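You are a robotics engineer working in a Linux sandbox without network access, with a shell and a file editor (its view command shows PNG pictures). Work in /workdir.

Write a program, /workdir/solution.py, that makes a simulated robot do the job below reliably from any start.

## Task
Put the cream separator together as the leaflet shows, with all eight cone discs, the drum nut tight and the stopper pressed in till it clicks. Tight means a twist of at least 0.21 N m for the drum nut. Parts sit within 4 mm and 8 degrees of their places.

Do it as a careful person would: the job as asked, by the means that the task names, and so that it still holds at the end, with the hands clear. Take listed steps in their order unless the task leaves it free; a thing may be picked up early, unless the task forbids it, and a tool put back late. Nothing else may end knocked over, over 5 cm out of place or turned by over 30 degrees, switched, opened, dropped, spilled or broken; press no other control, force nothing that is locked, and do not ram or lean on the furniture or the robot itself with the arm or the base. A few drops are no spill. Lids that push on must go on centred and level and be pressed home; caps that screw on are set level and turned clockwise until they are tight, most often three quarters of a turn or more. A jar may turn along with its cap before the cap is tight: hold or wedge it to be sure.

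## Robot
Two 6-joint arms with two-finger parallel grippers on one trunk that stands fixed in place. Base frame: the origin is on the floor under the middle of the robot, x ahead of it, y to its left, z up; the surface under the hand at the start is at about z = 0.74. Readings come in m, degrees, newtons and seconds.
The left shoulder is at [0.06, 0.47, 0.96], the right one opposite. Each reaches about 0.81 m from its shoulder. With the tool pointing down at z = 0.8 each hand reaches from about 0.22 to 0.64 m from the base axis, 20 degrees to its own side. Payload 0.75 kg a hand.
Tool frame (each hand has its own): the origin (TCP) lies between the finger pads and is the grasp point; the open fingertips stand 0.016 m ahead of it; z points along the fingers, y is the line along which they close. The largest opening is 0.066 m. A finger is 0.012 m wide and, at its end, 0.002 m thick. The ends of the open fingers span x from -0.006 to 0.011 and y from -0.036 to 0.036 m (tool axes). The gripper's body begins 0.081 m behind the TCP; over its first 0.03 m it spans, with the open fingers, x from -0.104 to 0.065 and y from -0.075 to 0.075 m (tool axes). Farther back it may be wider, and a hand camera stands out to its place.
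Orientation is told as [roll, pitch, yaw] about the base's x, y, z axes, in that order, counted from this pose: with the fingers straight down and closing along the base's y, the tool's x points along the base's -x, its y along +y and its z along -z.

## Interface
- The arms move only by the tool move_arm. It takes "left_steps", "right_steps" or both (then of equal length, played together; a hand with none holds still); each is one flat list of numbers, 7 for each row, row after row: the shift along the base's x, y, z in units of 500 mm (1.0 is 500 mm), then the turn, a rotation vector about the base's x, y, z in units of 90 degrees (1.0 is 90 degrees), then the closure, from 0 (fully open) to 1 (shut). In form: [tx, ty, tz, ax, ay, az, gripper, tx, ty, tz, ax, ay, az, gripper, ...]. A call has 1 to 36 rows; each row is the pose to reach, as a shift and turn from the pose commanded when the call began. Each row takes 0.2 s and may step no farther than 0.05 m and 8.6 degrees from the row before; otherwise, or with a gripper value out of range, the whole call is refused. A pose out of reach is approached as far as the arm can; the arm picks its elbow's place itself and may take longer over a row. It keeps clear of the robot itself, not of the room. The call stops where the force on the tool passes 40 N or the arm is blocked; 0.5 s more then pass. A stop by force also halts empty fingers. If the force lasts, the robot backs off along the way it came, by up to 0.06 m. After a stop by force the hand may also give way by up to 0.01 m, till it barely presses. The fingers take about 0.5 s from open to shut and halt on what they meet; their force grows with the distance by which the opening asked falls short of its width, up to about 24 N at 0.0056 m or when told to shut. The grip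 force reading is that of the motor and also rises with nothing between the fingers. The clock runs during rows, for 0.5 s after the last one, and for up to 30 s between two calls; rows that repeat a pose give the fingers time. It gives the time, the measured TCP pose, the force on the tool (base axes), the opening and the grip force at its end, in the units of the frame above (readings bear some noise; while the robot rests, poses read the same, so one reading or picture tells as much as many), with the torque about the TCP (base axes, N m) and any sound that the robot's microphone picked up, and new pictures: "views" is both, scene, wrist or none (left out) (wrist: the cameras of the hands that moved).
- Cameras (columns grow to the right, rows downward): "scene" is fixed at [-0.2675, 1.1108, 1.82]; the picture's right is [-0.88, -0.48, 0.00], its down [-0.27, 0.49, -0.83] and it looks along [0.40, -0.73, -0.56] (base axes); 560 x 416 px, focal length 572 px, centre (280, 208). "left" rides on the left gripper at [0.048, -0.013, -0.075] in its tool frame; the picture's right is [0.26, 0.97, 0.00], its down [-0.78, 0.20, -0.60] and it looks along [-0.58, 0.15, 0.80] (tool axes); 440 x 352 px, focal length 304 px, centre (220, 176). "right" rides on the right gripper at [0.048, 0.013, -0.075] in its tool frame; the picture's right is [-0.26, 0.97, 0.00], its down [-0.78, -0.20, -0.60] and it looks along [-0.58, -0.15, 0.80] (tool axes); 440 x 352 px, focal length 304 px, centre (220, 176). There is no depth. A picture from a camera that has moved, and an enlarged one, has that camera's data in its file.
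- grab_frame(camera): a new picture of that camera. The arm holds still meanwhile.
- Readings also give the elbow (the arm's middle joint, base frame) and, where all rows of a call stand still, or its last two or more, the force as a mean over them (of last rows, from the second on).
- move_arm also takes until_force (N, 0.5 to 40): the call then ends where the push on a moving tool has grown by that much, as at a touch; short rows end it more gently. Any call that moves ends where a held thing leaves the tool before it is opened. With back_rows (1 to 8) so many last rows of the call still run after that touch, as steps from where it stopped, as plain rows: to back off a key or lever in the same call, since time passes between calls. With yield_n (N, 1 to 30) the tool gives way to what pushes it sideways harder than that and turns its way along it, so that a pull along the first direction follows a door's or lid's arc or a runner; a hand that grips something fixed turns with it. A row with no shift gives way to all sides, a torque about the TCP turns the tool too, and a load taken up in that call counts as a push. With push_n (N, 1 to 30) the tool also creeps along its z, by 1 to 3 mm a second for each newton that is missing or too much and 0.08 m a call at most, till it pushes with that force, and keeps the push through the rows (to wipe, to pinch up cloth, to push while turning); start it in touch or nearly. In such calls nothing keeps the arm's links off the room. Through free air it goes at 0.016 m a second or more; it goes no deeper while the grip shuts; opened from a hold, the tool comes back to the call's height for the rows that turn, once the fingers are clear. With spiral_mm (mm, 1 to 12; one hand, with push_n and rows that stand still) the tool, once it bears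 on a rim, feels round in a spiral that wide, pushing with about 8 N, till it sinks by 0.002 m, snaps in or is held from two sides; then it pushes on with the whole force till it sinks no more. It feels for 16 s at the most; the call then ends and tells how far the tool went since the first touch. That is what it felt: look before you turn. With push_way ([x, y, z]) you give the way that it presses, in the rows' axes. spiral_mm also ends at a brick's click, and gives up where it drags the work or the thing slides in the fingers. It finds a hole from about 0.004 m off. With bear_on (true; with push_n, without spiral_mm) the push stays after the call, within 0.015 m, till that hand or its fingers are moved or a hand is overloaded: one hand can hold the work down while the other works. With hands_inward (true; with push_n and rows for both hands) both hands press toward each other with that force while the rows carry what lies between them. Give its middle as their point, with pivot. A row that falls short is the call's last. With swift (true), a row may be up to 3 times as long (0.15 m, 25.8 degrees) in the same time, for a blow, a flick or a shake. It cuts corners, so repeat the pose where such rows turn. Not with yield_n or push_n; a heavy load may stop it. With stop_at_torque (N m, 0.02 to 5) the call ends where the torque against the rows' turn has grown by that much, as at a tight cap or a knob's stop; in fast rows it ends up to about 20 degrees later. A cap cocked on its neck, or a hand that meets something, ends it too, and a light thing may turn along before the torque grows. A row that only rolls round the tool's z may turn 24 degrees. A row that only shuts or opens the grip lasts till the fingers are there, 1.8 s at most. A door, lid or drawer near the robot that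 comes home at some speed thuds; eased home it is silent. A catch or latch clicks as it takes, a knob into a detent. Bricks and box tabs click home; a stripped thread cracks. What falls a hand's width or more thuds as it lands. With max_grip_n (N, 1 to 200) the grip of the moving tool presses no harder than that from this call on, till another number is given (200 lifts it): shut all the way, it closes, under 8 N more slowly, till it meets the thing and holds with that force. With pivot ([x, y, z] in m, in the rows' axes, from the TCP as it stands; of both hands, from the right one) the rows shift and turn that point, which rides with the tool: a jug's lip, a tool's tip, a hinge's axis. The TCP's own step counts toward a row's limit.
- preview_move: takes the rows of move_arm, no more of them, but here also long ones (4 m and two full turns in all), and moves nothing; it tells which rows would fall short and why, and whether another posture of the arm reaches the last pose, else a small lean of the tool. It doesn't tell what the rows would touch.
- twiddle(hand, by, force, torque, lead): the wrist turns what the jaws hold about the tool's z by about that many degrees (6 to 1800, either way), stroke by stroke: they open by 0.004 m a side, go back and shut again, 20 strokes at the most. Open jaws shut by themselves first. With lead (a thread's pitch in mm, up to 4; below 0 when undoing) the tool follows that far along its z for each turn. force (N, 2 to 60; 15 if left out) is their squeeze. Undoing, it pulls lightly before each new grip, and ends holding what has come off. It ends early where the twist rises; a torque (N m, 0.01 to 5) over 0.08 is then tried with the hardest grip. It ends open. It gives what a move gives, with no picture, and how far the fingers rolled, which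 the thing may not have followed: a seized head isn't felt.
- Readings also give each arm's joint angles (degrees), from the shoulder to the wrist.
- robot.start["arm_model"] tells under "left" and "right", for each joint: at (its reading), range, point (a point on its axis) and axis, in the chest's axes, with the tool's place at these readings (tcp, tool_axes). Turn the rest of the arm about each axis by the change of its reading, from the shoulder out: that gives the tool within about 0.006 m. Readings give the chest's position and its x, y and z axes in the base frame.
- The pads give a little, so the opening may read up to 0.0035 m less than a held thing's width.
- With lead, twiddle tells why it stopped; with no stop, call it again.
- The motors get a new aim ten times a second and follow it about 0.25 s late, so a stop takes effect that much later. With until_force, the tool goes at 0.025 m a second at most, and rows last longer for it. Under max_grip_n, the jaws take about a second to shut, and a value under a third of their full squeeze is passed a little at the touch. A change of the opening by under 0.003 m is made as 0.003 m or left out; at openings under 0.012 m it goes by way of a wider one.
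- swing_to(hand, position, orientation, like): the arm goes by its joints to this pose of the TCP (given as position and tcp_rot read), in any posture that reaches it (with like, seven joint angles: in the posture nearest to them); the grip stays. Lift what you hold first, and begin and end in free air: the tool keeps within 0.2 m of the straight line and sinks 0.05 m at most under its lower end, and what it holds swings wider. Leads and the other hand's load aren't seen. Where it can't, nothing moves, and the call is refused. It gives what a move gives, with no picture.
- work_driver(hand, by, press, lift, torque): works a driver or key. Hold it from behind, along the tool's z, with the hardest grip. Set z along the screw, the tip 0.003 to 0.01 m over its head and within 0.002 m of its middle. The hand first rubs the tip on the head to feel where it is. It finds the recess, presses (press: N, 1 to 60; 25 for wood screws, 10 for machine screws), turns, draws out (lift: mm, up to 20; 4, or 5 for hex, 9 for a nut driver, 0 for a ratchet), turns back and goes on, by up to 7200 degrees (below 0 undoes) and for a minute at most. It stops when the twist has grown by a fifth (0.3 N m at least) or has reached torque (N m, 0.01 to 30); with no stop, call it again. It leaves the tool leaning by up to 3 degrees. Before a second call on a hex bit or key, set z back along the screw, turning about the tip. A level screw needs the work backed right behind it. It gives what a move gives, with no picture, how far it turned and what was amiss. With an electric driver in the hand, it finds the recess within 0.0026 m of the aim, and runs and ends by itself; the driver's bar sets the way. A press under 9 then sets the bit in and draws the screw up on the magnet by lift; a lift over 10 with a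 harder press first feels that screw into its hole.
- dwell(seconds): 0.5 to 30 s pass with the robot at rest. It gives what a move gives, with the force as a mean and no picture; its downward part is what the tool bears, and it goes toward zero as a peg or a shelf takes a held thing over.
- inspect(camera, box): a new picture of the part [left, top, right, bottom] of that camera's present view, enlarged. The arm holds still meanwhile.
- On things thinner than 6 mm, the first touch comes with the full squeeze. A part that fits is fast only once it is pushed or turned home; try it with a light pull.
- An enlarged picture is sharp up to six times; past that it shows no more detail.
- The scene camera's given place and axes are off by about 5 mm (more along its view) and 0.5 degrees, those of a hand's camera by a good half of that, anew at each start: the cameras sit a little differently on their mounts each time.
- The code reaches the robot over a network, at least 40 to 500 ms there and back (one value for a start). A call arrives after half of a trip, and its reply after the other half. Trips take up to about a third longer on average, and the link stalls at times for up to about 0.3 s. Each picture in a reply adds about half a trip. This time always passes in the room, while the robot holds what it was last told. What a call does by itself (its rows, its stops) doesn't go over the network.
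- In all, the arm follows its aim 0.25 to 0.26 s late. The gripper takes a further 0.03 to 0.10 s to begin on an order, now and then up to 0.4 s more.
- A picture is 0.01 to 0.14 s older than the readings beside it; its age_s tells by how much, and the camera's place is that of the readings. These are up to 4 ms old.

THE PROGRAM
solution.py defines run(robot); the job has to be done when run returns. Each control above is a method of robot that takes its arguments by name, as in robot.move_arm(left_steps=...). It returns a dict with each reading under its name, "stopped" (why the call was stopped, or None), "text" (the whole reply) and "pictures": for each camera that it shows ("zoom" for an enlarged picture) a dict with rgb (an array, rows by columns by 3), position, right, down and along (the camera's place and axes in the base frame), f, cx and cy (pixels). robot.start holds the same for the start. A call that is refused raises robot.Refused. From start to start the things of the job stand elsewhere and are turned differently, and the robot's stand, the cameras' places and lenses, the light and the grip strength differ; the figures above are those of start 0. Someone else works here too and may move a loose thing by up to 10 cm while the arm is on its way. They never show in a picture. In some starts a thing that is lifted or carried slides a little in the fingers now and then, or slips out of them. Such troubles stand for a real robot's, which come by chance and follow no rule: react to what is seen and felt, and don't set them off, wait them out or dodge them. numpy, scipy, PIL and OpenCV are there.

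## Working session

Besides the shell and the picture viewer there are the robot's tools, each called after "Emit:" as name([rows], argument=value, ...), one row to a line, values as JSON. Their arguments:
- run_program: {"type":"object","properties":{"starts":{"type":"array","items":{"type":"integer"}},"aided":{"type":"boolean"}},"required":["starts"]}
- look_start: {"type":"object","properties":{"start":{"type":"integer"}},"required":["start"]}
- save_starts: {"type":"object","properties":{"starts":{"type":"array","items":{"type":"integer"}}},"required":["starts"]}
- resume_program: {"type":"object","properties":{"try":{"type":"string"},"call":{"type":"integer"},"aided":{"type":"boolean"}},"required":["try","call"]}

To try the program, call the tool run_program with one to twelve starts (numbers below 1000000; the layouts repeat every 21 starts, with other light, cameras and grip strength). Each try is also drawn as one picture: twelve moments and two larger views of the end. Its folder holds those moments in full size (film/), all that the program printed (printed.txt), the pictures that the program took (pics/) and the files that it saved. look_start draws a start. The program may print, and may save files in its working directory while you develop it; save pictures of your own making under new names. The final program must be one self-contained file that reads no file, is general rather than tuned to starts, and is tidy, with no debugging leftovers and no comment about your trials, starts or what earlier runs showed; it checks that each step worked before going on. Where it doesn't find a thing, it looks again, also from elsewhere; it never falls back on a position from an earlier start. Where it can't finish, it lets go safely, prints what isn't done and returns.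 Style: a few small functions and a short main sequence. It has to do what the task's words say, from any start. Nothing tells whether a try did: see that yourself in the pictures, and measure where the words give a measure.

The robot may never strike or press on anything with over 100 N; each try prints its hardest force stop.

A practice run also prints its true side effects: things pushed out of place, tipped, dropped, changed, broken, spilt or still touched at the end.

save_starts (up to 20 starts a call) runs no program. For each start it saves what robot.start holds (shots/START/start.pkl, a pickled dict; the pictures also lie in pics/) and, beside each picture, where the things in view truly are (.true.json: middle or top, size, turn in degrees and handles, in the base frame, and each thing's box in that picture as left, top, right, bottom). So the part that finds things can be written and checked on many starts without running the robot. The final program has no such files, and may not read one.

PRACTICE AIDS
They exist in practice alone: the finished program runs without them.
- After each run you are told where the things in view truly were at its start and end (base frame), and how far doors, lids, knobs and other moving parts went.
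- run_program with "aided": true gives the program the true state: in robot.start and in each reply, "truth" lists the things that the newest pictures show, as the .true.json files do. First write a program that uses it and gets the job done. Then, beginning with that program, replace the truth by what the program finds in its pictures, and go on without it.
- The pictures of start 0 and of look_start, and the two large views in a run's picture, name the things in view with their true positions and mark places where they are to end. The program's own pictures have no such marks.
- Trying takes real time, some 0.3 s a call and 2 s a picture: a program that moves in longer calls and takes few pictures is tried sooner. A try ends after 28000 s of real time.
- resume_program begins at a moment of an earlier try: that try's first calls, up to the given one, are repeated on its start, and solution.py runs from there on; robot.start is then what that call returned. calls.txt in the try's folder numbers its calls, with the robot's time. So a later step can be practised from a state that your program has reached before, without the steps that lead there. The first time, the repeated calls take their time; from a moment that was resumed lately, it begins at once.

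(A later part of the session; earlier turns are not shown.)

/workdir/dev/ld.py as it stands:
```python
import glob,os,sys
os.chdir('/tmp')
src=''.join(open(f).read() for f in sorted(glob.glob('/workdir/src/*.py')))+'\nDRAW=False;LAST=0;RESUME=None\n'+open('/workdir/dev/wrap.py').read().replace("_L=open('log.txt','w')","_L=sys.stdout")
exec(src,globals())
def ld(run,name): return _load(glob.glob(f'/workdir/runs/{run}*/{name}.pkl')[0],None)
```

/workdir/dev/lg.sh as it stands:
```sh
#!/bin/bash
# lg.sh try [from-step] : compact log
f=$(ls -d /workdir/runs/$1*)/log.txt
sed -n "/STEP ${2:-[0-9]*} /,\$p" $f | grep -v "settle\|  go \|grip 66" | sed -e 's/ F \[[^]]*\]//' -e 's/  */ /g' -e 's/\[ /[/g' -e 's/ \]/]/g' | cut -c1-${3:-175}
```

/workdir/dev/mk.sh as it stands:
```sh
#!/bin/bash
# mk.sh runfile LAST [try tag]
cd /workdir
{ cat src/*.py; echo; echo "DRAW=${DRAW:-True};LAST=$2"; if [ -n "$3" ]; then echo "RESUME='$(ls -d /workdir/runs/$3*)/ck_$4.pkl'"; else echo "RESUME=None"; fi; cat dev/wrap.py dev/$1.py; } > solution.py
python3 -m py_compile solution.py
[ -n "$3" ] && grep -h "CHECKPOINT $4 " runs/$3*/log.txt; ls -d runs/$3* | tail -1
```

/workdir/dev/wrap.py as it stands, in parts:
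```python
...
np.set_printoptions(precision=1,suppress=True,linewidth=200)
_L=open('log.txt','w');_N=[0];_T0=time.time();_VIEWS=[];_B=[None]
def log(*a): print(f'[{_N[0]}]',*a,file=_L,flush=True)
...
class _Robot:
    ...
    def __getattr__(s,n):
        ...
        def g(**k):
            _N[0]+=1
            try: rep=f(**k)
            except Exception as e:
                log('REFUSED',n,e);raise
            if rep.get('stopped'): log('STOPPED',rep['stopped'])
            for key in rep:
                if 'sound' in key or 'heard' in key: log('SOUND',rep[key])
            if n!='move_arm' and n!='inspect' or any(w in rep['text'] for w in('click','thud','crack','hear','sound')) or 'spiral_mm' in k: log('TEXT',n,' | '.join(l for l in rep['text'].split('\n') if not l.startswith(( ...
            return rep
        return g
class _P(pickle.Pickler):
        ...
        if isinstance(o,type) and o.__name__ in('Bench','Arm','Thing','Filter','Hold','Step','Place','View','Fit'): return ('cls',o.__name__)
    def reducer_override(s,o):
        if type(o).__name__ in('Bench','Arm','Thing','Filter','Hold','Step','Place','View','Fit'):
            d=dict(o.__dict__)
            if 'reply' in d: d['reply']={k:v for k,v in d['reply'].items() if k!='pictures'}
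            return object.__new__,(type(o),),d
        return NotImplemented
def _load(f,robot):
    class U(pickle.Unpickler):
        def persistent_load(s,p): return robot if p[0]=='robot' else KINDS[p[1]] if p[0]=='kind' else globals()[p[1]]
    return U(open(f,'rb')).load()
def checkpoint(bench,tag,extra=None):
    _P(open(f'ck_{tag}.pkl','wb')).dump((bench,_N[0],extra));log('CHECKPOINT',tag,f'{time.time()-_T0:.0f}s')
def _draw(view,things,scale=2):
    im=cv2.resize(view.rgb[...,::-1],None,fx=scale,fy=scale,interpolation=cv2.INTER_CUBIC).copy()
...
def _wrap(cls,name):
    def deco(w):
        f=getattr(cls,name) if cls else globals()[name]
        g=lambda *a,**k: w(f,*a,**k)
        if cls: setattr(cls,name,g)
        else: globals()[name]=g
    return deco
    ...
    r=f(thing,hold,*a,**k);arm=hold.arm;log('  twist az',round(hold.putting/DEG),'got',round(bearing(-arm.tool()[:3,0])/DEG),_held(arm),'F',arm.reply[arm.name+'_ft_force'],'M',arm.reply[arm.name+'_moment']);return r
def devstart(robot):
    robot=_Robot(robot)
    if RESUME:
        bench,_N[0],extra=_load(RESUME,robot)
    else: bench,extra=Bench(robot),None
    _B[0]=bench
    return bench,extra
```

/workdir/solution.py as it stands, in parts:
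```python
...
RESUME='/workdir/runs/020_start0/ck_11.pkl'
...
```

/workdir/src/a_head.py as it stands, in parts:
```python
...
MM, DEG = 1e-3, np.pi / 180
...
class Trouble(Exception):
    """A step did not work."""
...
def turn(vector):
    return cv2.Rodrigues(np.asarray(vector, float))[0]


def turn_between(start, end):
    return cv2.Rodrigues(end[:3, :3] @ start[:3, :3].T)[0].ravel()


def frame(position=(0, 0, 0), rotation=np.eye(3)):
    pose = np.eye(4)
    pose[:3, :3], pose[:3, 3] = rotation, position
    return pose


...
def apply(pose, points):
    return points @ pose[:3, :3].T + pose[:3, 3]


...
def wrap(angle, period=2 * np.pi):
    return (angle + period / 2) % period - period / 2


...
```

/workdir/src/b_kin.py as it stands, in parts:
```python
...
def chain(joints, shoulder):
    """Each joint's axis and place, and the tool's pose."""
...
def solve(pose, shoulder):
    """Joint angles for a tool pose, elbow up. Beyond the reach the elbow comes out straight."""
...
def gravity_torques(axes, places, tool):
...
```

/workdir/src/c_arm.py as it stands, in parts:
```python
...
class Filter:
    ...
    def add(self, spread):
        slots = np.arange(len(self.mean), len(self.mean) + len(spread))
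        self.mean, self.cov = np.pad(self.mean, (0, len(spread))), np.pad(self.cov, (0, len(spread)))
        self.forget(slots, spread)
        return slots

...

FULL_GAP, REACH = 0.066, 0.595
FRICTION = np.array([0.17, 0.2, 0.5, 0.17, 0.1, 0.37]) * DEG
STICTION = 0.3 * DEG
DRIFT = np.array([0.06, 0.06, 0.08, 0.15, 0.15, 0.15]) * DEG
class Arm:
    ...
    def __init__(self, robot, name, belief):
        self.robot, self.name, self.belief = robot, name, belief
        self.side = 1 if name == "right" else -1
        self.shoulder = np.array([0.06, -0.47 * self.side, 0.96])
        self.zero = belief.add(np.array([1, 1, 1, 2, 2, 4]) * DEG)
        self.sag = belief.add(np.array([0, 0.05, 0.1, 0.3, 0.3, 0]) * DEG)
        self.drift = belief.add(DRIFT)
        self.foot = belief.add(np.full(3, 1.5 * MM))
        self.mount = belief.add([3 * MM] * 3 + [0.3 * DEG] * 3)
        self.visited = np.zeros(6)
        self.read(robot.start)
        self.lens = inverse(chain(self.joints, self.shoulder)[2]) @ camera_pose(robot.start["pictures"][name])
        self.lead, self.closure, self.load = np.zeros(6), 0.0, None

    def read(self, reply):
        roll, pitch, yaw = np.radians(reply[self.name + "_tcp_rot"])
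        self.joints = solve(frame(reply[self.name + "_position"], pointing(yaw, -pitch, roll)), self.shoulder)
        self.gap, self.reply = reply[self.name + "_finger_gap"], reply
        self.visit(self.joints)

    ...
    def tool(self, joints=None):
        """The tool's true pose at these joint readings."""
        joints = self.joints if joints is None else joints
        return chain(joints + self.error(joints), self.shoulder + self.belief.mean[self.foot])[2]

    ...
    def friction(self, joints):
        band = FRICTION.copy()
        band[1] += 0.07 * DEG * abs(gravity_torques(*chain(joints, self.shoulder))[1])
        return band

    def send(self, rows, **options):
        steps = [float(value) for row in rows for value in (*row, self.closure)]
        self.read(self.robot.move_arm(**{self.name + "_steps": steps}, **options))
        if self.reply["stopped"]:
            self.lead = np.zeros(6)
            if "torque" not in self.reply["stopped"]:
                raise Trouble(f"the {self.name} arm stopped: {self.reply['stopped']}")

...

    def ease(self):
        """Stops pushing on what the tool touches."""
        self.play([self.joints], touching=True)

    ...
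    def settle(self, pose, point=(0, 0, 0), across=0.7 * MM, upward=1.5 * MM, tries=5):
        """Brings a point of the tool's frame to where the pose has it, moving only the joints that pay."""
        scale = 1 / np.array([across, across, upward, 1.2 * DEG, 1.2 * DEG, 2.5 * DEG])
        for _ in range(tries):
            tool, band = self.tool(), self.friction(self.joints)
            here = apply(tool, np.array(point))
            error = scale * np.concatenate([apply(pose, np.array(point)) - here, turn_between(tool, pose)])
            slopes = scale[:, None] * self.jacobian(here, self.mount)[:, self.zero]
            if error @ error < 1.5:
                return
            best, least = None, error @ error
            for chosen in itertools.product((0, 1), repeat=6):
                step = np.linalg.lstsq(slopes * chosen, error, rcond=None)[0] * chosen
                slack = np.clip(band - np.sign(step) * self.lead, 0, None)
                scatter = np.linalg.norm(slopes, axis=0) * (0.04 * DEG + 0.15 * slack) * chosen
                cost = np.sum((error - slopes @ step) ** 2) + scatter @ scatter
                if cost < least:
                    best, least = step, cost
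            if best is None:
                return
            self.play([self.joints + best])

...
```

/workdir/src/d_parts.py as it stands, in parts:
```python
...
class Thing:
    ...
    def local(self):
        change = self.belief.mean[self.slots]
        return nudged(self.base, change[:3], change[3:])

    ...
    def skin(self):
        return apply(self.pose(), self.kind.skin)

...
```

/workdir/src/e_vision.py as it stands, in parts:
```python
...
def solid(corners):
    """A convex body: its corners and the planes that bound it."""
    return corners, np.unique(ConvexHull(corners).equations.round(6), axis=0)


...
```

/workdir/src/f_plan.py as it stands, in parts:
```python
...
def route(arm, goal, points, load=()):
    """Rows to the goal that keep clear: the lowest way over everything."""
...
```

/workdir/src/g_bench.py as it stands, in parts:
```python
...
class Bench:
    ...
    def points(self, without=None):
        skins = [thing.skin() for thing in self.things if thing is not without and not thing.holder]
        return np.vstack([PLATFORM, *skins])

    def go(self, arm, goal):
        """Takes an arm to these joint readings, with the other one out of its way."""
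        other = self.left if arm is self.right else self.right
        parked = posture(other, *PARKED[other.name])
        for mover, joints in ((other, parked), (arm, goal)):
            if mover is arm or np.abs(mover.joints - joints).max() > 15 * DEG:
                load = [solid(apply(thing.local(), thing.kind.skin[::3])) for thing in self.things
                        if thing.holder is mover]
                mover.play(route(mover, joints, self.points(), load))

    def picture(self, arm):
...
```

Emit:
resume_program(try="020_start0", call=592, aided=true)

```text
start 0: the program crashed; ended at 1165 s after 52 calls; force stops 0; side effects: sep hood is still touched; picture: runs/021_start0/film.png
truly, at the start (base frame, m): drum base middle [0.257, -0.197, 0.787], turned -101.0 degrees; sealing ring middle [0.329, -0.301, 0.754], turned -83.0 degrees; disc carrier middle [0.436, -0.054, 0.769], turned -20.0 degrees; cone disc middle [0.239, 0.172, 0.771], turned -88.0 degrees; cone disc middle [0.243, 0.086, 0.771], turned -88.0 degrees; cone disc middle [0.246, 0.0, 0.771], turned -88.0 degrees; cone disc middle [0.25, -0.086, 0.771], turned -88.0 degrees; cone disc middle [0.325, 0.175, 0.771], turned -88.0 degrees; cone disc middle [0.329, 0.089, 0.771], turned -88.0 degrees; cone disc middle [0.332, 0.003, 0.771], turned -88.0 degrees; cone disc middle [0.336, -0.083, 0.771], turned -88.0 degrees; necked top disc middle [0.615, -0.008, 0.759], turned -7.0 degrees; drum hood middle [0.486, 0.125, 0.777], turned -179.0 degrees; skim milk spout middle [0.352, -0.483, 0.779], turned 139.0 degrees; cream spout middle [0.707, -0.306, 0.756], turned 31.0 degrees; float chamber middle [0.38, -0.819, 0.76], turned -28.0 degrees
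truly, at the end (base frame, m): drum base middle [0.473, -0.25, 0.897], turned -91.0 degrees; necked top disc middle [0.473, -0.25, 0.912], turned -102.0 degrees; drum hood middle [0.46, -0.105, 1.047], turned -138.0 degrees; skim milk spout middle [0.352, -0.483, 0.779], turned 139.0 degrees; cream spout middle [0.707, -0.306, 0.756], turned 31.0 degrees; float chamber middle [0.38, -0.819, 0.76], turned -28.0 degrees; milk tank middle [0.645, -0.622, 0.785], turned 45.0 degrees; drum nut middle [0.591, -0.152, 0.746], turned 88.0 degrees; tank stopper middle [0.554, -0.42, 0.795], turned -126.0 degrees; cream separator crank middle [0.57, -0.25, 0.775], turned to 0.0 degrees (shut 0.0, open 360.0); drying board middle [0.288, 0.044, 0.762], turned -88.0 degrees; seal rest middle [0.329, -0.3, 0.746], turned 7.0 degrees; cream separator leaflet middle [0.788, 0.032, 0.873], turned -92.0 degrees
truly, parts that move: cream separator crank turns from 0 (shut) to 360 (open) degrees: 0 at the start, 0 to 0 on the way, 0 at the end
Traceback (most recent call last):
  File "solution.py", line 1486, in run
    assemble(bench,STEPS[i])
    ~~~~~~~~^^^^^^^^^^^^^^^^
  File "solution.py", line 1359, in assemble
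    put(bench, thing, hold)
    ~~~^^^^^^^^^^^^^^^^^^^^
  File "solution.py", line 1312, in put
    lower(bench, thing, hold)
    ~~~~~^^^^^^^^^^^^^^^^^^^^
  File "solution.py", line 1237, in lower
    arm.straight(tool_for(thing, hold, place.top + 4 * MM), step=6 * MM)
    ~~~~~~~~~~~~^^^^^^^^^^^^^^^^^^^^^^^^^^^^^^^^^^^^^^^^^^^^^^^^^^^^^^^^
  File "solution.py", line 1423, in <lambda>
    g=lambda *a,**k: w(f,*a,**k)
                     ~^^^^^^^^^^
  File "solution.py", line 1457, in _
    r=f(arm,pose,*a,**k);log('  straight to z',round((pose[2,3]-TABLE)/MM,1),'err',(arm.tool()[:3,3]-pose[:3,3])/MM,'F',arm.reply[arm.name+'_ft_force'],'gap',round(arm.gap/MM,1),_held(arm));return r
  File "solution.py", line 262, in straight
    self.play([self.joints_for(nudged(start, part * shift, part * spin)) for part in parts], **options)
    ~~~~~~~~~^^^^^^^^^^^^^^^^^^^^^^^^^^^^^^^^^^^^^^^^^^^^^^^^^^^^^^^^^^^^^^^^^^^^^^^^^^^^^^^^^^^^^^^^^^
  File "solution.py", line 246, in play
    self.send(rows, **options)
    ~~~~~~~~~^^^^^^^^^^^^^^^^^
  File "solution.py", line 217, in send
    self.read(self.robot.move_arm(**{self.name + "_steps": steps}, **options))
              ~~~~~~~~~~~~~~~~~~~^^^^^^^^^^^^^^^^^^^^^^^^^^^^^^^^^^^^^^^^^^^^
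  File "solution.py", line 1387, in g
    try: rep=f(**k)
             ~^^^^^
Refused: row 1 steps farther than a row can; nothing moved
```

```bash
cd /workdir; cat runs/021_start0/log.txt | grep -v settle | sed -e 's/  */ /g' | cut -c1-170
```

```text
[592] CHECKPOINT 11 98s
[592] STEP 11 necked disc
[592] plan necked disc [0.617, -0.008, 0.739] right cost 3.6 tilt 45 side 1 az 36 300 to drum base [ 0.5 -0.2 0.8] 0.4s
[593] grip 66.0 -> 66.0 0.0 moved [-0.3 -0.1 0.6]
[594] go right [40. 62. 45. -7. 28. 9.] err [ -2.5 -6.1 -10.6] 1.3s
[595] look right sup 0.78 size 384 sur 0 ch [-0.7 -0.4 0.8 -0.3 -0.1 -6.3] necked disc rel [142.3 242.1 -0.4] lean [0.1 0.3] | 
[595] truth [0.615, -0.008, 0.759] [0.74, 0.778] yaw -7.0 tilt 0 est [0.6161, -0.008, 0.7585]
[596] straight to z 58.1 err [-2.5 2.1 -0.3] F [-16.5, -12.8, 4.6] gap 44.0 
[599] straight to z 37.3 err [-0.2 0. -0.1] F [-15.5, -11.6, 4.6] gap 44.0 
[600] look right sup 0.62 size 436 sur 0 ch [-0.4 -0.6 0.3 0.1 0. -0.1] necked disc rel [141.9 241.5 -0.1] lean [0.1 0.3] | 
[600] truth [0.615, -0.008, 0.759] [0.74, 0.778] yaw -7.0 tilt 0 est [0.6157, -0.0086, 0.7588]
[601] grip 0.0 -> 26.8 23.5 moved [ 0.5 -0.1 0.5]
[603] look right sup 0.68 size 347 sur 0 ch [-0.3 0.2 -0.1 -2.7 0.1 -2. ] necked disc rel [140.9 239.6 17.2] lean [0.9 0.5] | 
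[603] truth [0.615, -0.01, 0.776] [0.757, 0.796] yaw -7.0 tilt 1 est [0.615, -0.0104, 0.7761]
[604] go right [ 45. 27. 73. -43. 93. 108.] err [ 5.8 5. 16.2] 3.7s
[605] look right sup 0.63 size 348 sur 0 ch [ 0. -0.2 0. 0.1 -0.2 0. ] necked disc rel [ 6.2 3.4 243.4] lean [-0.3 3.3] | bowl:0.48/60/0 spou:0.40/455/1
[605] truth [0.479, -0.246, 1.002] [0.981, 1.023] yaw -103.0 tilt 4 est [0.4799, -0.2457, 1.0022]
[606] straight to z 247.4 err [-1.9 0.7 -1.4] F [10.9, 10.8, 0.5] gap 26.6 foot 208.3
[609] straight to z 234.9 err [-0. 0.7 1.9] F [0.7, 1.1, 3.1] gap 26.6 foot 199.0
[612] straight to z 222.9 err [0.1 0.2 1.3] F [1.7, 1.2, 3.8] gap 26.6 foot 186.4
[613] straight to z 212.1 err [-0.5 -0.2 0.2] F [1.2, 1.0, 4.7] gap 26.6 foot 174.5
[614] straight to z 203.8 err [-0.8 -0.1 -0.1] F [0.6, -0.6, 2.9] gap 26.8 foot 165.9
[615] look right sup 0.69 size 307 sur 0 ch [ 0. 0.1 -0.1 -0.1 0.2 0. ] necked disc rel [ -0.2 0.1 166.1] lean [-0.1 -0.2] | base:0.63/152/0
[615] truth [0.473, -0.25, 0.924] [0.905, 0.943] yaw -103.0 tilt 0 est [0.4735, -0.2501, 0.925]
[616] straight to z 191.8 err [0. 0.7 0.8] F [0.6, 1.5, 4.1] gap 26.8 foot 154.9
[618] look right sup 0.70 size 300 sur 0 ch [-0.1 -0. 0. -0. -0.1 0. ] necked disc rel [ 0. 0.9 154.6] lean [ 0.1 -0.1] | base:0.65/183/1
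[618] truth [0.473, -0.25, 0.913] [0.894, 0.932] yaw -102.0 tilt 0 est [0.4739, -0.2493, 0.9135]
[619] grip 36.8 -> 36.8 0.1 moved [ 0.1 -0.4 -0.7]
[621] go right [ 45. 20. 74. -20. 87. 94.] err [-0.1 0.6 1.2] 0.6s
[622] look right sup 0.75 size 464 sur 0 ch [-0. -0.6 -0.4 -0.1 0.3 -0. ] necked disc rel [ 0.3 -0.4 153.6] lean [0.3 0.1] | hous:0.60/574/2 spou:0.49/549/2 base:0.58/528
[622] truth [0.473, -0.25, 0.912] [0.893, 0.931] yaw -102.0 tilt 0 est [0.4742, -0.2505, 0.9125]
[622] CHECKPOINT 12 125s
[622] STEP 12 drum hood
[622] plan drum hood [0.487, 0.126, 0.739] right cost 1.7 tilt 50 side 1 az 48 108 to drum base [ 0.5 -0.2 0.8] 0.5s
[623] grip 66.0 -> 65.8 0.0 moved [0.2 0.1 0.9]
[624] go right [ 56. 59. 47. -14. 25. 18.] err [ 0. -5.9 -11.8] 1.4s
[625] look right sup 0.51 size 388 sur 3 ch [ 0.1 0.2 -0. -0.2 0.4 1.6] drum hood rel [ 13.4 375.9 -0.7] lean [0.2 0.1] | 
[625] truth [0.486, 0.125, 0.777] [0.74, 0.815] yaw -179.0 tilt 0 est [0.4874, 0.1258, 0.7768]
[626] straight to z 94.8 err [0.5 0.9 1.9] F [-1.3, -3.4, 3.1] gap 53.8 
[628] straight to z 73.8 err [-0.6 1.5 4.3] F [1.2, 1.1, 3.9] gap 53.8 
[632] look right sup 0.57 size 420 sur 1 ch [-1.3 -0.9 0.7 -0.1 0. 4.7] drum hood rel [ 12.1 375. -0. ] lean [0.2 0.2] | 
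[632] truth [0.486, 0.125, 0.777] [0.74, 0.815] yaw -179.0 tilt 0 est [0.4861, 0.125, 0.7775]
[638] grip 0.0 -> 36.2 23.6 moved [ 0.3 -0.2 0.2]
[640] look right sup 0.59 size 355 sur 0 ch [ 0.9 0.2 -1.6 3.2 0.3 3.1] drum hood rel [ 9. 371.8 13.2] lean [1.2 1.2] | 
[640] truth [0.485, 0.124, 0.79] [0.752, 0.829] yaw -179.0 tilt 1 est [0.4836, 0.1225, 0.7907]
[641] go right [ 9. 22. 77. 50. 90. -104.] err [ -4.3 353.4 32.4] 1.5s
[642] look right sup 0.67 size 363 sur 0 ch [-1.4 -0.3 2. 0.4 -0.3 0.2] drum hood rel [ -1.9 355.3 261.5] lean [ 0.2 -0.4] | 
[642] truth [0.471, 0.105, 1.039] [1.001, 1.077] yaw -179.0 tilt 1 est [0.4721, 0.1049, 1.039]
[644] REFUSED move_arm row 1 steps farther than a row can; nothing moved
```

```bash
cd /workdir; python3 - <<'EOF'
s=open('dev/wrap.py').read()
a=s.index("            if n!='move_arm' and n!='inspect'");b=s.index("            return rep")
s=s[:a]+'''            t=' | '.join(l for l in rep['text'].split('\\n') if l and not l.startswith(('left_','right_','chest','time_s','truth','picture')))
            if t not in _SEEN or any(w in t for w in('click','thud','crack','short')): _SEEN.add(t);log('TEXT',t[:400])
'''+s[b:]
s=s.replace("_B=[None]","_B=[None];_SEEN=set()")
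open('dev/wrap.py','w').write(s)
EOF
cat > /tmp/t.py <<'EOF'
exec(open('/workdir/dev/ld.py').read())
b,arm,pic,t,_=ld('021','v_0640')
goal=np.radians([9,22,77,50,90,-104])
load=[solid(apply(t.local(),t.kind.skin[::3]))]
for r in route(arm,goal,b.points(),load): print((r/DEG).round(),(arm.tool(r)[:3,3]/MM).round())
EOF
python3 /tmp/t.py | head -24; sed -n '640,643p' runs/021_start0/calls.txt
```

```text
[ 57.  61.  43. -20.  29.  25.] [484. 122. 841.]
[ 57.  59.  42. -19.  32.  23.] [486. 122. 867.]
[ 57.  57.  41. -18.  35.  22.] [486. 120. 894.]
[ 57.  55.  40. -17.  38.  21.] [485. 118. 921.]
[ 57.  53.  39. -16.  42.  19.] [484. 115. 947.]
[ 57.  51.  38. -15.  45.  18.] [481. 111. 974.]
[ 57.  49.  37. -14.  48.  17.] [ 477.  107. 1000.]
[ 57.  47.  36. -13.  51.  15.] [ 472.  101. 1025.]
[ 57.  45.  34. -12.  54.  14.] [ 467.   95. 1051.]
[ 57.  44.  34. -11.  55.  13.] [ 464.   92. 1063.]
[ 57.  44.  34. -11.  56.  13.] [ 463.   90. 1067.]
[56. 43. 35. -9. 57. 10.] [ 470.   79. 1063.]
[53. 42. 37. -6. 59.  3.] [ 481.   56. 1054.]
[50. 41. 39. -2. 61. -3.] [ 491.   33. 1047.]
[ 47.  39.  42.   1.  63. -10.] [ 499.    9. 1040.]
[ 44.  38.  44.   5.  66. -17.] [ 505.  -13. 1035.]
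[ 42.  37.  46.   9.  68. -23.] [ 508.  -36. 1030.]
[ 39.  35.  49.  12.  70. -30.] [ 511.  -58. 1027.]
[ 36.  34.  51.  16.  72. -36.] [ 511.  -79. 1025.]
[ 33.  33.  53.  19.  74. -43.] [ 511. -100. 1025.]
[ 30.  31.  55.  23.  76. -50.] [ 509. -120. 1025.]
[ 28.  30.  58.  26.  79. -56.] [ 507. -139. 1027.]
[ 25.  29.  60.  30.  81. -63.] [ 503. -157. 1030.]
[ 22.  27.  62.  34.  83. -70.] [ 499. -175. 1034.]
640 1151.2 s move_arm
641 1154.8 s move_arm
642 1155.8 s move_arm
643 1164.1 s move_arm
```

```bash
cd /workdir; DRAW=True dev/mk.sh r1 14 021 12
```

```text
[622] CHECKPOINT 12 125s
runs/021_start0
```

Emit:
resume_program(try="021_start0", call=622, aided=true)

```text
start 0: the program crashed; ended at 1163 s after 20 calls; force stops 0; side effects: sep hood is still touched; picture: runs/022_start0/film.png
truly, at the start (base frame, m): drum base middle [0.257, -0.197, 0.787], turned -101.0 degrees; sealing ring middle [0.329, -0.301, 0.754], turned -83.0 degrees; disc carrier middle [0.436, -0.054, 0.769], turned -20.0 degrees; cone disc middle [0.239, 0.172, 0.771], turned -88.0 degrees; cone disc middle [0.243, 0.086, 0.771], turned -88.0 degrees; cone disc middle [0.246, 0.0, 0.771], turned -88.0 degrees; cone disc middle [0.25, -0.086, 0.771], turned -88.0 degrees; cone disc middle [0.325, 0.175, 0.771], turned -88.0 degrees; cone disc middle [0.329, 0.089, 0.771], turned -88.0 degrees; cone disc middle [0.332, 0.003, 0.771], turned -88.0 degrees; cone disc middle [0.336, -0.083, 0.771], turned -88.0 degrees; necked top disc middle [0.615, -0.008, 0.759], turned -7.0 degrees; drum hood middle [0.486, 0.125, 0.777], turned -179.0 degrees; skim milk spout middle [0.352, -0.483, 0.779], turned 139.0 degrees; cream spout middle [0.707, -0.306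, 0.756], turned 31.0 degrees; float chamber middle [0.38, -0.819, 0.76], turned -28.0 degrees
truly, at the end (base frame, m): drum base middle [0.473, -0.25, 0.897], turned -91.0 degrees; necked top disc middle [0.473, -0.25, 0.912], turned -102.0 degrees; drum hood middle [0.465, -0.1, 1.045], turned -141.0 degrees; skim milk spout middle [0.352, -0.483, 0.779], turned 139.0 degrees; cream spout middle [0.707, -0.306, 0.756], turned 31.0 degrees; float chamber middle [0.38, -0.819, 0.76], turned -28.0 degrees; milk tank middle [0.645, -0.622, 0.785], turned 45.0 degrees; drum nut middle [0.591, -0.152, 0.746], turned 88.0 degrees; tank stopper middle [0.554, -0.42, 0.795], turned -126.0 degrees; cream separator crank middle [0.57, -0.25, 0.775], turned to 0.0 degrees (shut 0.0, open 360.0); drying board middle [0.288, 0.044, 0.762], turned -88.0 degrees; seal rest middle [0.329, -0.3, 0.746], turned 7.0 degrees; cream separator leaflet middle [0.788, 0.032, 0.873], turned -92.0 degrees
truly, parts that move: cream separator crank turns from 0 (shut) to 360 (open) degrees: 0 at the start, 0 to 0 on the way, 0 at the end
Traceback (most recent call last):
  File "solution.py", line 1487, in run
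    assemble(bench,STEPS[i])
    ~~~~~~~~^^^^^^^^^^^^^^^^
  File "solution.py", line 1359, in assemble
    put(bench, thing, hold)
    ~~~^^^^^^^^^^^^^^^^^^^^
  File "solution.py", line 1312, in put
    lower(bench, thing, hold)
    ~~~~~^^^^^^^^^^^^^^^^^^^^
  File "solution.py", line 1237, in lower
    arm.straight(tool_for(thing, hold, place.top + 4 * MM), step=6 * MM)
    ~~~~~~~~~~~~^^^^^^^^^^^^^^^^^^^^^^^^^^^^^^^^^^^^^^^^^^^^^^^^^^^^^^^^
  File "solution.py", line 1424, in <lambda>
    g=lambda *a,**k: w(f,*a,**k)
                     ~^^^^^^^^^^
  File "solution.py", line 1458, in _
    r=f(arm,pose,*a,**k);log('  straight to z',round((pose[2,3]-TABLE)/MM,1),'err',(arm.tool()[:3,3]-pose[:3,3])/MM,'F',arm.reply[arm.name+'_ft_force'],'gap',round(arm.gap/MM,1),_held(arm));return r
  File "solution.py", line 262, in straight
    self.play([self.joints_for(nudged(start, part * shift, part * spin)) for part in parts], **options)
    ~~~~~~~~~^^^^^^^^^^^^^^^^^^^^^^^^^^^^^^^^^^^^^^^^^^^^^^^^^^^^^^^^^^^^^^^^^^^^^^^^^^^^^^^^^^^^^^^^^^
  File "solution.py", line 246, in play
    self.send(rows, **options)
    ~~~~~~~~~^^^^^^^^^^^^^^^^^
  File "solution.py", line 217, in send
    self.read(self.robot.move_arm(**{self.name + "_steps": steps}, **options))
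              ~~~~~~~~~~~~~~~~~~~^^^^^^^^^^^^^^^^^^^^^^^^^^^^^^^^^^^^^^^^^^^^
  File "solution.py", line 1387, in g
    try: rep=f(**k)
             ~^^^^^
Refused: row 1 steps farther than a row can; nothing moved
```

```bash
cd /workdir; cat runs/022_start0/log.txt | grep "TEXT\|go \|STOP\|TROU\|REFU" | sed -e 's/  */ /g' | cut -c1-420
```

```text
[623] TEXT right joints allow a turn about the tool's z of: [80.0, -260.0]
[624] TEXT right joints allow a turn about the tool's z of: [160.0, -190.0]
[624] go right [ 56. 59. 47. -14. 25. 18.] err [ -0.8 -5.9 -12. ] 1.4s
[626] TEXT right joints allow a turn about the tool's z of: [150.0, -190.0]
[628] TEXT right joints allow a turn about the tool's z of: [150.0, -200.0]
[631] TEXT right joints allow a turn about the tool's z of: [140.0, -200.0]
[635] TEXT right joints allow a turn about the tool's z of: [140.0, -210.0]
[639] TEXT right hand out of reach, approached as far as the arm can: row 11 (row 11: the arm is stretched; short by 0.005 m and 0.0 degrees) | right joints allow a turn about the tool's z of: [160.0, -180.0]
[639] go right [ 8. 23. 77. 51. 91. -104.] err [ 0.6 359.7 33.6] 1.7s
[640] TEXT right joints allow a turn about the tool's z of: [160.0, -180.0]
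[641] TEXT right joints allow a turn about the tool's z of: [240.0, -100.0]
[642] REFUSED move_arm row 1 steps farther than a row can; nothing moved
```

```bash
cd /workdir; python3 - <<'EOF'
def sub(f,a,b,n=1):
    s=open(f).read(); assert a in s,(f,a); open(f,'w').write(s.replace(a,b,n))
s=open('src/c_arm.py').read()
a=s.index('    def send(');b=s.index('    def ease(')
s=s[:a]+'''    def command(self, joints, lead=0.0):
        """The pose to ask for, so that the soft joints come to these readings and have a lead to spare."""
        return chain(joints + lead + self.slack - SOFTNESS * gravity_torques(*chain(joints, self.shoulder)), self.shoulder)[2]

    def lead(self):
        """By how much each joint is asked to go further than it is."""
        return solve(self.aim, self.shoulder) - solve(self.command(self.joints), self.shoulder)

    def send(self, aims, **options):
        """Runs through commanded poses, and tells whether it got to the last."""
        rows = [[*(aim[:3, 3] - self.aim[:3, 3]) / 0.5, *turn_between(self.aim, aim) / (90 * DEG), self.closure]
                for aim in aims]
        self.read(self.robot.move_arm(**{self.name + "_steps": np.ravel(rows).tolist()}, **options))
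        stop, short = self.reply["stopped"], "out of reach" in self.reply["text"]
        self.aim = self.command(self.joints) if stop or short else aims[-1]
        if stop and "torque" not in stop:
            raise Trouble(f"the {self.name} arm stopped: {stop}")
        return not (stop or short)

    def stay(self, rows=1, **options):
        self.send([self.aim] * rows, **options)

    def play(self, path, touching=False, **options):
        """Runs through joint readings, aiming ahead of each by the friction, and tells whether it got through.

        Where the aim lies further ahead than friction explains, that is taken for sag, or in touch for a push.
        """
        for first in range(0, len(path), 36):
            furthest, band, travel, aims = self.joints, self.friction(path[-1]), np.zeros(6), []
            lead = np.clip(self.lead(), -band - STICTION, band + STICTION)
            self.slack += 0 if touching else self.lead() - lead
            for goal in path[first:first + 36]:
                step = goal - furthest
                moving = (step * lead > 0) | (np.abs(step) > 0.3 * band)
                ahead = 0.8 * band if touching else np.maximum(np.sign(step) * lead, 0.8 * band)
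                lead = np.where(moving, np.sign(step) * ahead, lead)
                travel = np.where(moving, np.where(step * travel > 0, travel, 0) + step, travel)
                furthest = np.where(moving, goal, furthest)
                aims.append(self.command(goal, lead))
            if not self.send(aims, **options):
                return False
            made = np.abs(travel) - np.sign(travel) * (goal - self.joints)
            slid = (made > np.maximum(0.6 * np.abs(travel), 2.5 * STICTION)) & (not touching)
            self.slack += slid * (self.lead() - np.sign(travel) * band)
        return True

'''+s[b:]
s=s.replace('self.lead, self.closure, self.load = np.zeros(6), 0.0, None','self.slack, self.closure = np.zeros(6), 0.0\n        self.aim = self.command(self.joints)')
s=s.replace('np.sign(step) * self.lead, 0, None)','np.sign(step) * lead, 0, None)').replace('tool, band = self.tool(), self.friction(self.joints)','tool, band, lead = self.tool(), self.friction(self.joints), self.lead()')
s=s.replace('STICTION = 0.3 * DEG','STICTION, SOFTNESS = 0.3 * DEG, np.array([0, 0, 0, 0, 0, 0]) * DEG').replace('0.066, 0.595','0.066, 0.585')
open('src/c_arm.py','w').write(s)
sub('src/g_bench.py','''                mover.play(route(mover, joints, self.points(), load))
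''','''                if not any(mover.play(route(mover, joints, self.points(), load)) for _ in range(3)):
                    raise Trouble(f"the {mover.name} arm does not reach")
''')
s=open('dev/wrap.py').read()
s=s.replace("'truth','picture')","'truth','picture','right joints','left joints')")
s=s.replace("def devstart(robot):",'''_SAG=[]
@_wrap(Arm,'play')
def _(f,arm,path,*a,**k):
    j0=arm.joints;r=f(arm,path,*a,**k);_SAG.append((arm.name,arm.aim,arm.joints,path[-1]-path[max(-4,-len(path))],path[-1]-j0));return r
def devstart(robot):''')
s=s.replace("def checkpoint(bench,tag,extra=None):\n","def checkpoint(bench,tag,extra=None):\n    pickle.dump(_SAG,open('sag.pkl','wb'))\n")
s=s.replace("        bench,_N[0],extra=_load(RESUME,robot)\n","""        bench,_N[0],extra=_load(RESUME,robot)
        for a in bench.arms:
            if 'lead' in a.__dict__: a.slack=np.zeros(6);a.aim=a.command(a.joints,a.__dict__.pop('lead'))
""")
s=s.replace("    def reducer_override","    def reducer_override").replace("    return bench,extra\n","""    return bench,extra
@_wrap(Bench,'tour')
def _(f,b,arm):
    vs=f(b,arm);_TOUR.extend((arm.name,v.joints,v.pic) for v in vs);pickle.dump((arm.robot.start,_TOUR),open('tour.pkl','wb'));return vs
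_TOUR=[]
@_wrap(View,'__init__')
def _(f,v,arm,picture): f(v,arm,picture);v.pic=picture
""")
open('dev/wrap.py','w').write(s)
EOF
DRAW=True dev/mk.sh r1 2
```

```text
runs/022_start0
```

Emit:
run_program(starts=[3,4], aided=true)

```text
start 3: the program ran to its end; ended at 289 s after 125 calls; force stops 0; side effects: none; picture: runs/023_start3/film.png
truly, at the start (base frame, m): drum base middle [0.323, -0.112, 0.787], turned -78.0 degrees; sealing ring middle [0.333, -0.234, 0.754], turned -93.0 degrees; disc carrier middle [0.525, 0.259, 0.769], turned -107.0 degrees; cone disc middle [0.292, 0.261, 0.771], turned -85.0 degrees; cone disc middle [0.299, 0.175, 0.771], turned -85.0 degrees; cone disc middle [0.306, 0.09, 0.771], turned -85.0 degrees; cone disc middle [0.314, 0.004, 0.771], turned -85.0 degrees; cone disc middle [0.377, 0.268, 0.771], turned -85.0 degrees; cone disc middle [0.385, 0.183, 0.771], turned -85.0 degrees; cone disc middle [0.392, 0.097, 0.771], turned -85.0 degrees; cone disc middle [0.399, 0.011, 0.771], turned -85.0 degrees; necked top disc middle [0.637, 0.168, 0.759], turned -81.0 degrees; drum hood middle [0.523, 0.151, 0.777], turned 21.0 degrees; skim milk spout middle [0.322, -0.395, 0.779], turned -91.0 degrees; cream spout middle [0.497, -0.309, 0.756], turned 55.0 degrees; float chamber middle [0.47, -0.586, 0.76], turned 156.0 degrees
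truly, at the end (base frame, m): drum base middle [0.523, -0.15, 0.897], turned 2.0 degrees; sealing ring middle [0.523, -0.152, 0.864], turned -27.0 degrees; disc carrier middle [0.525, 0.259, 0.769], turned -107.0 degrees; cone disc middle [0.292, 0.261, 0.771], turned -85.0 degrees; cone disc middle [0.299, 0.175, 0.771], turned -85.0 degrees; cone disc middle [0.306, 0.09, 0.771], turned -85.0 degrees; cone disc middle [0.314, 0.004, 0.771], turned -85.0 degrees; cone disc middle [0.377, 0.268, 0.771], turned -85.0 degrees; cone disc middle [0.385, 0.183, 0.771], turned -85.0 degrees; cone disc middle [0.392, 0.097, 0.771], turned -85.0 degrees; cone disc middle [0.399, 0.011, 0.771], turned -85.0 degrees; necked top disc middle [0.637, 0.168, 0.759], turned -81.0 degrees; drum hood middle [0.523, 0.151, 0.777], turned 21.0 degrees; skim milk spout middle [0.322, -0.395, 0.779], turned -91.0 degrees; cream spout middle [0.497, -0.309, 0.756], turned 55.0 degrees; float chamber middle [0.47, -0.586, 0.76], turned 156.0 degrees

start 4: the program ran to its end; ended at 236 s after 121 calls; force stops 0; side effects: none; picture: runs/023_start4/film.png
truly, at the start (base frame, m): drum base middle [0.311, -0.202, 0.787], turned 31.0 degrees; sealing ring middle [0.33, -0.334, 0.754], turned -89.0 degrees; disc carrier middle [0.597, -0.036, 0.769], turned 110.0 degrees; cone disc middle [0.262, 0.218, 0.771], turned -94.0 degrees; cone disc middle [0.256, 0.132, 0.771], turned -94.0 degrees; cone disc middle [0.25, 0.046, 0.771], turned -94.0 degrees; cone disc middle [0.244, -0.039, 0.771], turned -94.0 degrees; cone disc middle [0.348, 0.212, 0.771], turned -94.0 degrees; cone disc middle [0.342, 0.126, 0.771], turned -94.0 degrees; cone disc middle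 [0.336, 0.04, 0.771], turned -94.0 degrees; cone disc middle [0.33, -0.046, 0.771], turned -94.0 degrees; necked top disc middle [0.637, -0.193, 0.759], turned 158.0 degrees; drum hood middle [0.581, 0.193, 0.777], turned 161.0 degrees; skim milk spout middle [0.284, -0.502, 0.779], turned -80.0 degrees; cream spout middle [0.481, -0.45, 0.756], turned -62.0 degrees; float chamber middle [0.404, -0.785, 0.76], turned 153.0 degrees
truly, at the end (base frame, m): drum base middle [0.473, -0.25, 0.897], turned 92.0 degrees; sealing ring middle [0.468, -0.249, 0.867], turned -83.0 degrees; disc carrier middle [0.597, -0.036, 0.769], turned 110.0 degrees; cone disc middle [0.262, 0.218, 0.771], turned -94.0 degrees; cone disc middle [0.256, 0.132, 0.771], turned -94.0 degrees; cone disc middle [0.25, 0.046, 0.771], turned -94.0 degrees; cone disc middle [0.244, -0.039, 0.771], turned -94.0 degrees; cone disc middle [0.348, 0.212, 0.771], turned -94.0 degrees; cone disc middle [0.342, 0.126, 0.771], turned -94.0 degrees; cone disc middle [0.336, 0.04, 0.771], turned -94.0 degrees; cone disc middle [0.33, -0.046, 0.771], turned -94.0 degrees; necked top disc middle [0.637, -0.193, 0.759], turned 158.0 degrees; drum hood middle [0.581, 0.193, 0.777], turned 161.0 degrees; skim milk spout middle [0.284, -0.502, 0.779], turned -80.0 degrees; cream spout middle [0.481, -0.45, 0.756], turned -62.0 degrees; float chamber middle [0.404, -0.785, 0.76], turned 153.0 degrees
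```

```bash
cd /workdir; cat > /tmp/t.py <<'EOF'
exec(open('/workdir/dev/ld.py').read())
np.set_printoptions(precision=3)
for run in sys.argv[1:]:
  S=pickle.load(open(f'/workdir/runs/{run}/sag.pkl','rb'))
  for name in('right','left'):
    sh=np.array([.06,-.47 if name=='right' else .47,.96]);rows=[r for r in S if r[0]==name]
    D=np.array([solve(r[1],sh)-r[2] for r in rows])/DEG;G=np.array([gravity_torques(*chain(r[2],sh)) for r in rows]);L=np.array([r[3] for r in rows]);T=np.array([r[4] for r in rows])
    for j in range(6):
        m=(np.abs(T[:,j])>3*DEG)&(np.abs(L[:,j])>.3*DEG)
        if m.sum()<6: continue
        sg=np.sign(L[m,j]);A=np.column_stack([np.ones(m.sum()),sg]+([G[m,j]] if j in(1,2,4) else [])+([sg*abs(G[m,j])] if j in (1,) else []))
        x=np.linalg.lstsq(A,D[m,j],rcond=None)[0];print(run,name,j,m.sum(),x,'rms',(A@x-D[m,j]).std().round(2))
EOF
python3 /tmp/t.py 023_start3 023_start4; for s in 3 4; do dev/lg.sh 023_start$s | grep -v "straight\|  go\|grip" | cut -c1-130 | tail -12; done
```

```text
023_start3 right 0 14 [0.401 0.421] rms 0.54
023_start3 right 1 11 [ 5.599  4.413 -0.804 -0.462] rms 0.59
023_start3 right 2 14 [-6.48   0.428  1.918] rms 0.57
023_start3 right 3 6 [0.038 0.849] rms 1.03
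023_start3 right 4 15 [-0.785 -0.062 -6.777] rms 1.13
023_start3 right 5 11 [0.444 0.091] rms 0.76
023_start3 left 0 10 [-0.315  0.28 ] rms 0.47
023_start4 right 0 15 [0.372 0.423] rms 0.5
023_start4 right 1 12 [ 3.385  2.361 -0.551 -0.237] rms 0.49
023_start4 right 2 13 [-2.829  0.633  0.835] rms 0.6
023_start4 right 3 6 [-0.917 -0.245] rms 0.4
023_start4 right 4 14 [-0.661 -0.021 -0.6  ] rms 0.94
023_start4 right 5 15 [0.954 0.205] rms 0.69
023_start4 left 0 10 [-0.333  0.172] rms 0.48
[93] truth [0.333, -0.234, 0.754] [0.752, 0.756] yaw -93.0 tilt 0 est [0.3333, -0.2322, 0.7528]
[96] look right sup 0.52 size 284 sur 0 ch [2. -1.6 -6.2 9.3 -1.8 -1.6] sealing ring rel [-192.6 -86. 38.2] lean [-0.8 9.2] | 
[96] truth [0.329, -0.233, 0.781] [0.772, 0.79] yaw -99.0 tilt 10 est [0.3293, -0.2323, 0.7801]
[98] look right sup 0.56 size 280 sur 0 ch [-0.1 0.2 -0.8 0.2 0.6 -3.3] sealing ring rel [0.2 1.1 223.5] lean [1.7 1.3] | hous:0.7
[98] truth [0.522, -0.149, 0.966] [0.963, 0.969] yaw -27.0 tilt 1 est [0.5222, -0.1455, 0.9655]
[112] look right sup 0.57 size 272 sur 0 ch [-0.5 -0.2 -0.9 1.5 -0.3 -1.] sealing ring rel [0. 0.6 139.6] lean [-1.9 0.1] | hous:0
[112] truth [0.522, -0.15, 0.883] [0.878, 0.887] yaw -27.0 tilt 3 est [0.5219, -0.146, 0.8816]
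[121] look right sup 0.61 size 272 sur 0 ch [-0. -0.2 0.1 2. 0.9 3.4] sealing ring rel [0.1 -2.6 132.9] lean [-0.6 0.6] | hous:0.6
[121] truth [0.522, -0.153, 0.876] [0.872, 0.88] yaw -27.0 tilt 2 est [0.522, -0.1492, 0.8749]
[125] look right sup 0.70 size 376 sur 0 ch [1.5 -0. 1.6 -5.1 -2.3 -4.6] sealing ring rel [1. -1.4 119.6] lean [-2.1 5.2] | hous:0
[125] truth [0.523, -0.152, 0.864] [0.856, 0.872] yaw -27.0 tilt 7 est [0.5229, -0.148, 0.8616]
[125] CHECKPOINT 2 128s
[89] truth [0.33, -0.334, 0.754] [0.752, 0.756] yaw -89.0 tilt 0 est [0.3268, -0.3333, 0.7533]
[94] look right sup 0.54 size 292 sur 0 ch [-1.6 -4.1 -7.1 9.9 -6.9 -0.8] sealing ring rel [-142.3 -85.7 41.6] lean [-7.6 8.5] | b
[94] truth [0.329, -0.333, 0.784] [0.77, 0.797] yaw -95.0 tilt 14 est [0.3261, -0.3338, 0.7836]
[96] look right sup 0.56 size 300 sur 1 ch [0.3 -0.2 2.1 5.3 1.9 -1.2] sealing ring rel [-1.5 1.9 219.8] lean [1.1 6.4] | hous:0.6
[96] truth [0.469, -0.246, 0.964] [0.958, 0.971] yaw -81.0 tilt 6 est [0.4671, -0.2465, 0.9618]
[112] look right sup 0.53 size 304 sur 0 ch [1. 0. 1.8 1.3 6. 1.8] sealing ring rel [-0.2 0.4 136.4] lean [5.1 2.5] | hous:0.61/29
[112] truth [0.47, -0.248, 0.883] [0.881, 0.886] yaw -82.0 tilt 0 est [0.4684, -0.2482, 0.8784]
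[117] look right sup 0.56 size 296 sur 0 ch [-1.1 -0.2 -1.5 1.3 -5.6 -0.2] sealing ring rel [-1.3 -0.3 133.4] lean [-5.7 -0.4] | h
[117] truth [0.468, -0.249, 0.879] [0.872, 0.885] yaw -83.0 tilt 5 est [0.4669, -0.2491, 0.8754]
[121] look right sup 0.54 size 264 sur 1 ch [-1.5 1.3 -1.5 1.3 0.9 2.9] sealing ring rel [-1.9 1.9 116.5] lean [0.9 -1.3] | hous:0
[121] truth [0.468, -0.249, 0.867] [0.855, 0.878] yaw -83.0 tilt 11 est [0.4667, -0.2471, 0.8585]
[121] CHECKPOINT 2 116s
```

```bash
cd /workdir; grep -h "grip 1[34]" runs/023_start*/log.txt; cat > /tmp/t.py <<'EOF'
exec(open('/workdir/dev/ld.py').read())
from scipy.optimize import least_squares
np.set_printoptions(precision=2)
for run in sys.argv[1:]:
  S=pickle.load(open(f'/workdir/runs/{run}/sag.pkl','rb'))
  for name in('right','left'):
    sh=np.array([.06,-.47 if name=='right' else .47,.96]);rows=[r for r in S if r[0]==name]
    G=np.array([gravity_torques(*chain(r[2],sh)) for r in rows]);L=np.array([r[3] for r in rows]);T=np.array([r[4] for r in rows])
    M=(np.abs(T)>2*DEG)&(np.abs(L)>.3*DEG)&(np.sign(T)==np.sign(L))
    band=np.tile(FRICTION/DEG,(len(G),1));band[:,1]+=.07*abs(G[:,1])
    def res(x,full=False):
        D=np.array([solve(frame(r[1][:3,3]+x[:3]*MM,r[1][:3,:3]@turn(x[3:6]*DEG)),sh)-r[2] for r in rows])/DEG
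        e=(D+G*[0,x[6],x[7],x[8],x[8],0]-np.sign(L)*band)
        return e if full else np.concatenate([e[M],x[:6]*.01,x[6:]*.05])
    x=least_squares(res,np.zeros(9),loss='soft_l1',f_scale=.3).x;e=res(x,True)
    print(run,name,x,'rms',np.array([np.sqrt((e[M[:,j],j]**2).mean()) if M[:,j].any() else 0 for j in range(6)]),M.sum(0))
EOF
python3 /tmp/t.py 023_start3 023_start4
```

```text
[122]   grip 14.1 -> 12.2 0.2 moved [ 4.3 -2.1  2.2]
[118]   grip 13.2 -> 13.2 0.3 moved [ 0.2  0.9 -0.2]
023_start3 right [ 0.08 -0.13 10.01 -1.31 -0.64 -0.    0.16  0.16  0.25] rms [0.22 0.21 0.21 0.23 0.21 0.26] [14 13 13  7 16 16]
023_start3 left [ 1.74 -1.16  6.97  0.95 -0.73  0.14  0.12  0.18  0.62] rms [0.24 0.1  0.1  0.07 0.13 0.18] [10  5  5  1  4  3]
023_start4 right [ 0.61 -0.25  7.48 -1.12 -0.47  0.01  0.14  0.15  0.37] rms [0.25 0.1  0.12 0.26 0.18 0.25] [16 16 12  8 14 15]
023_start4 left [ 0.95 -0.92  8.16  1.11 -0.67 -0.03  0.13  0.17  0.97] rms [0.2  0.06 0.06 0.02 0.05 0.11] [10  5  5  1  4  4]
```

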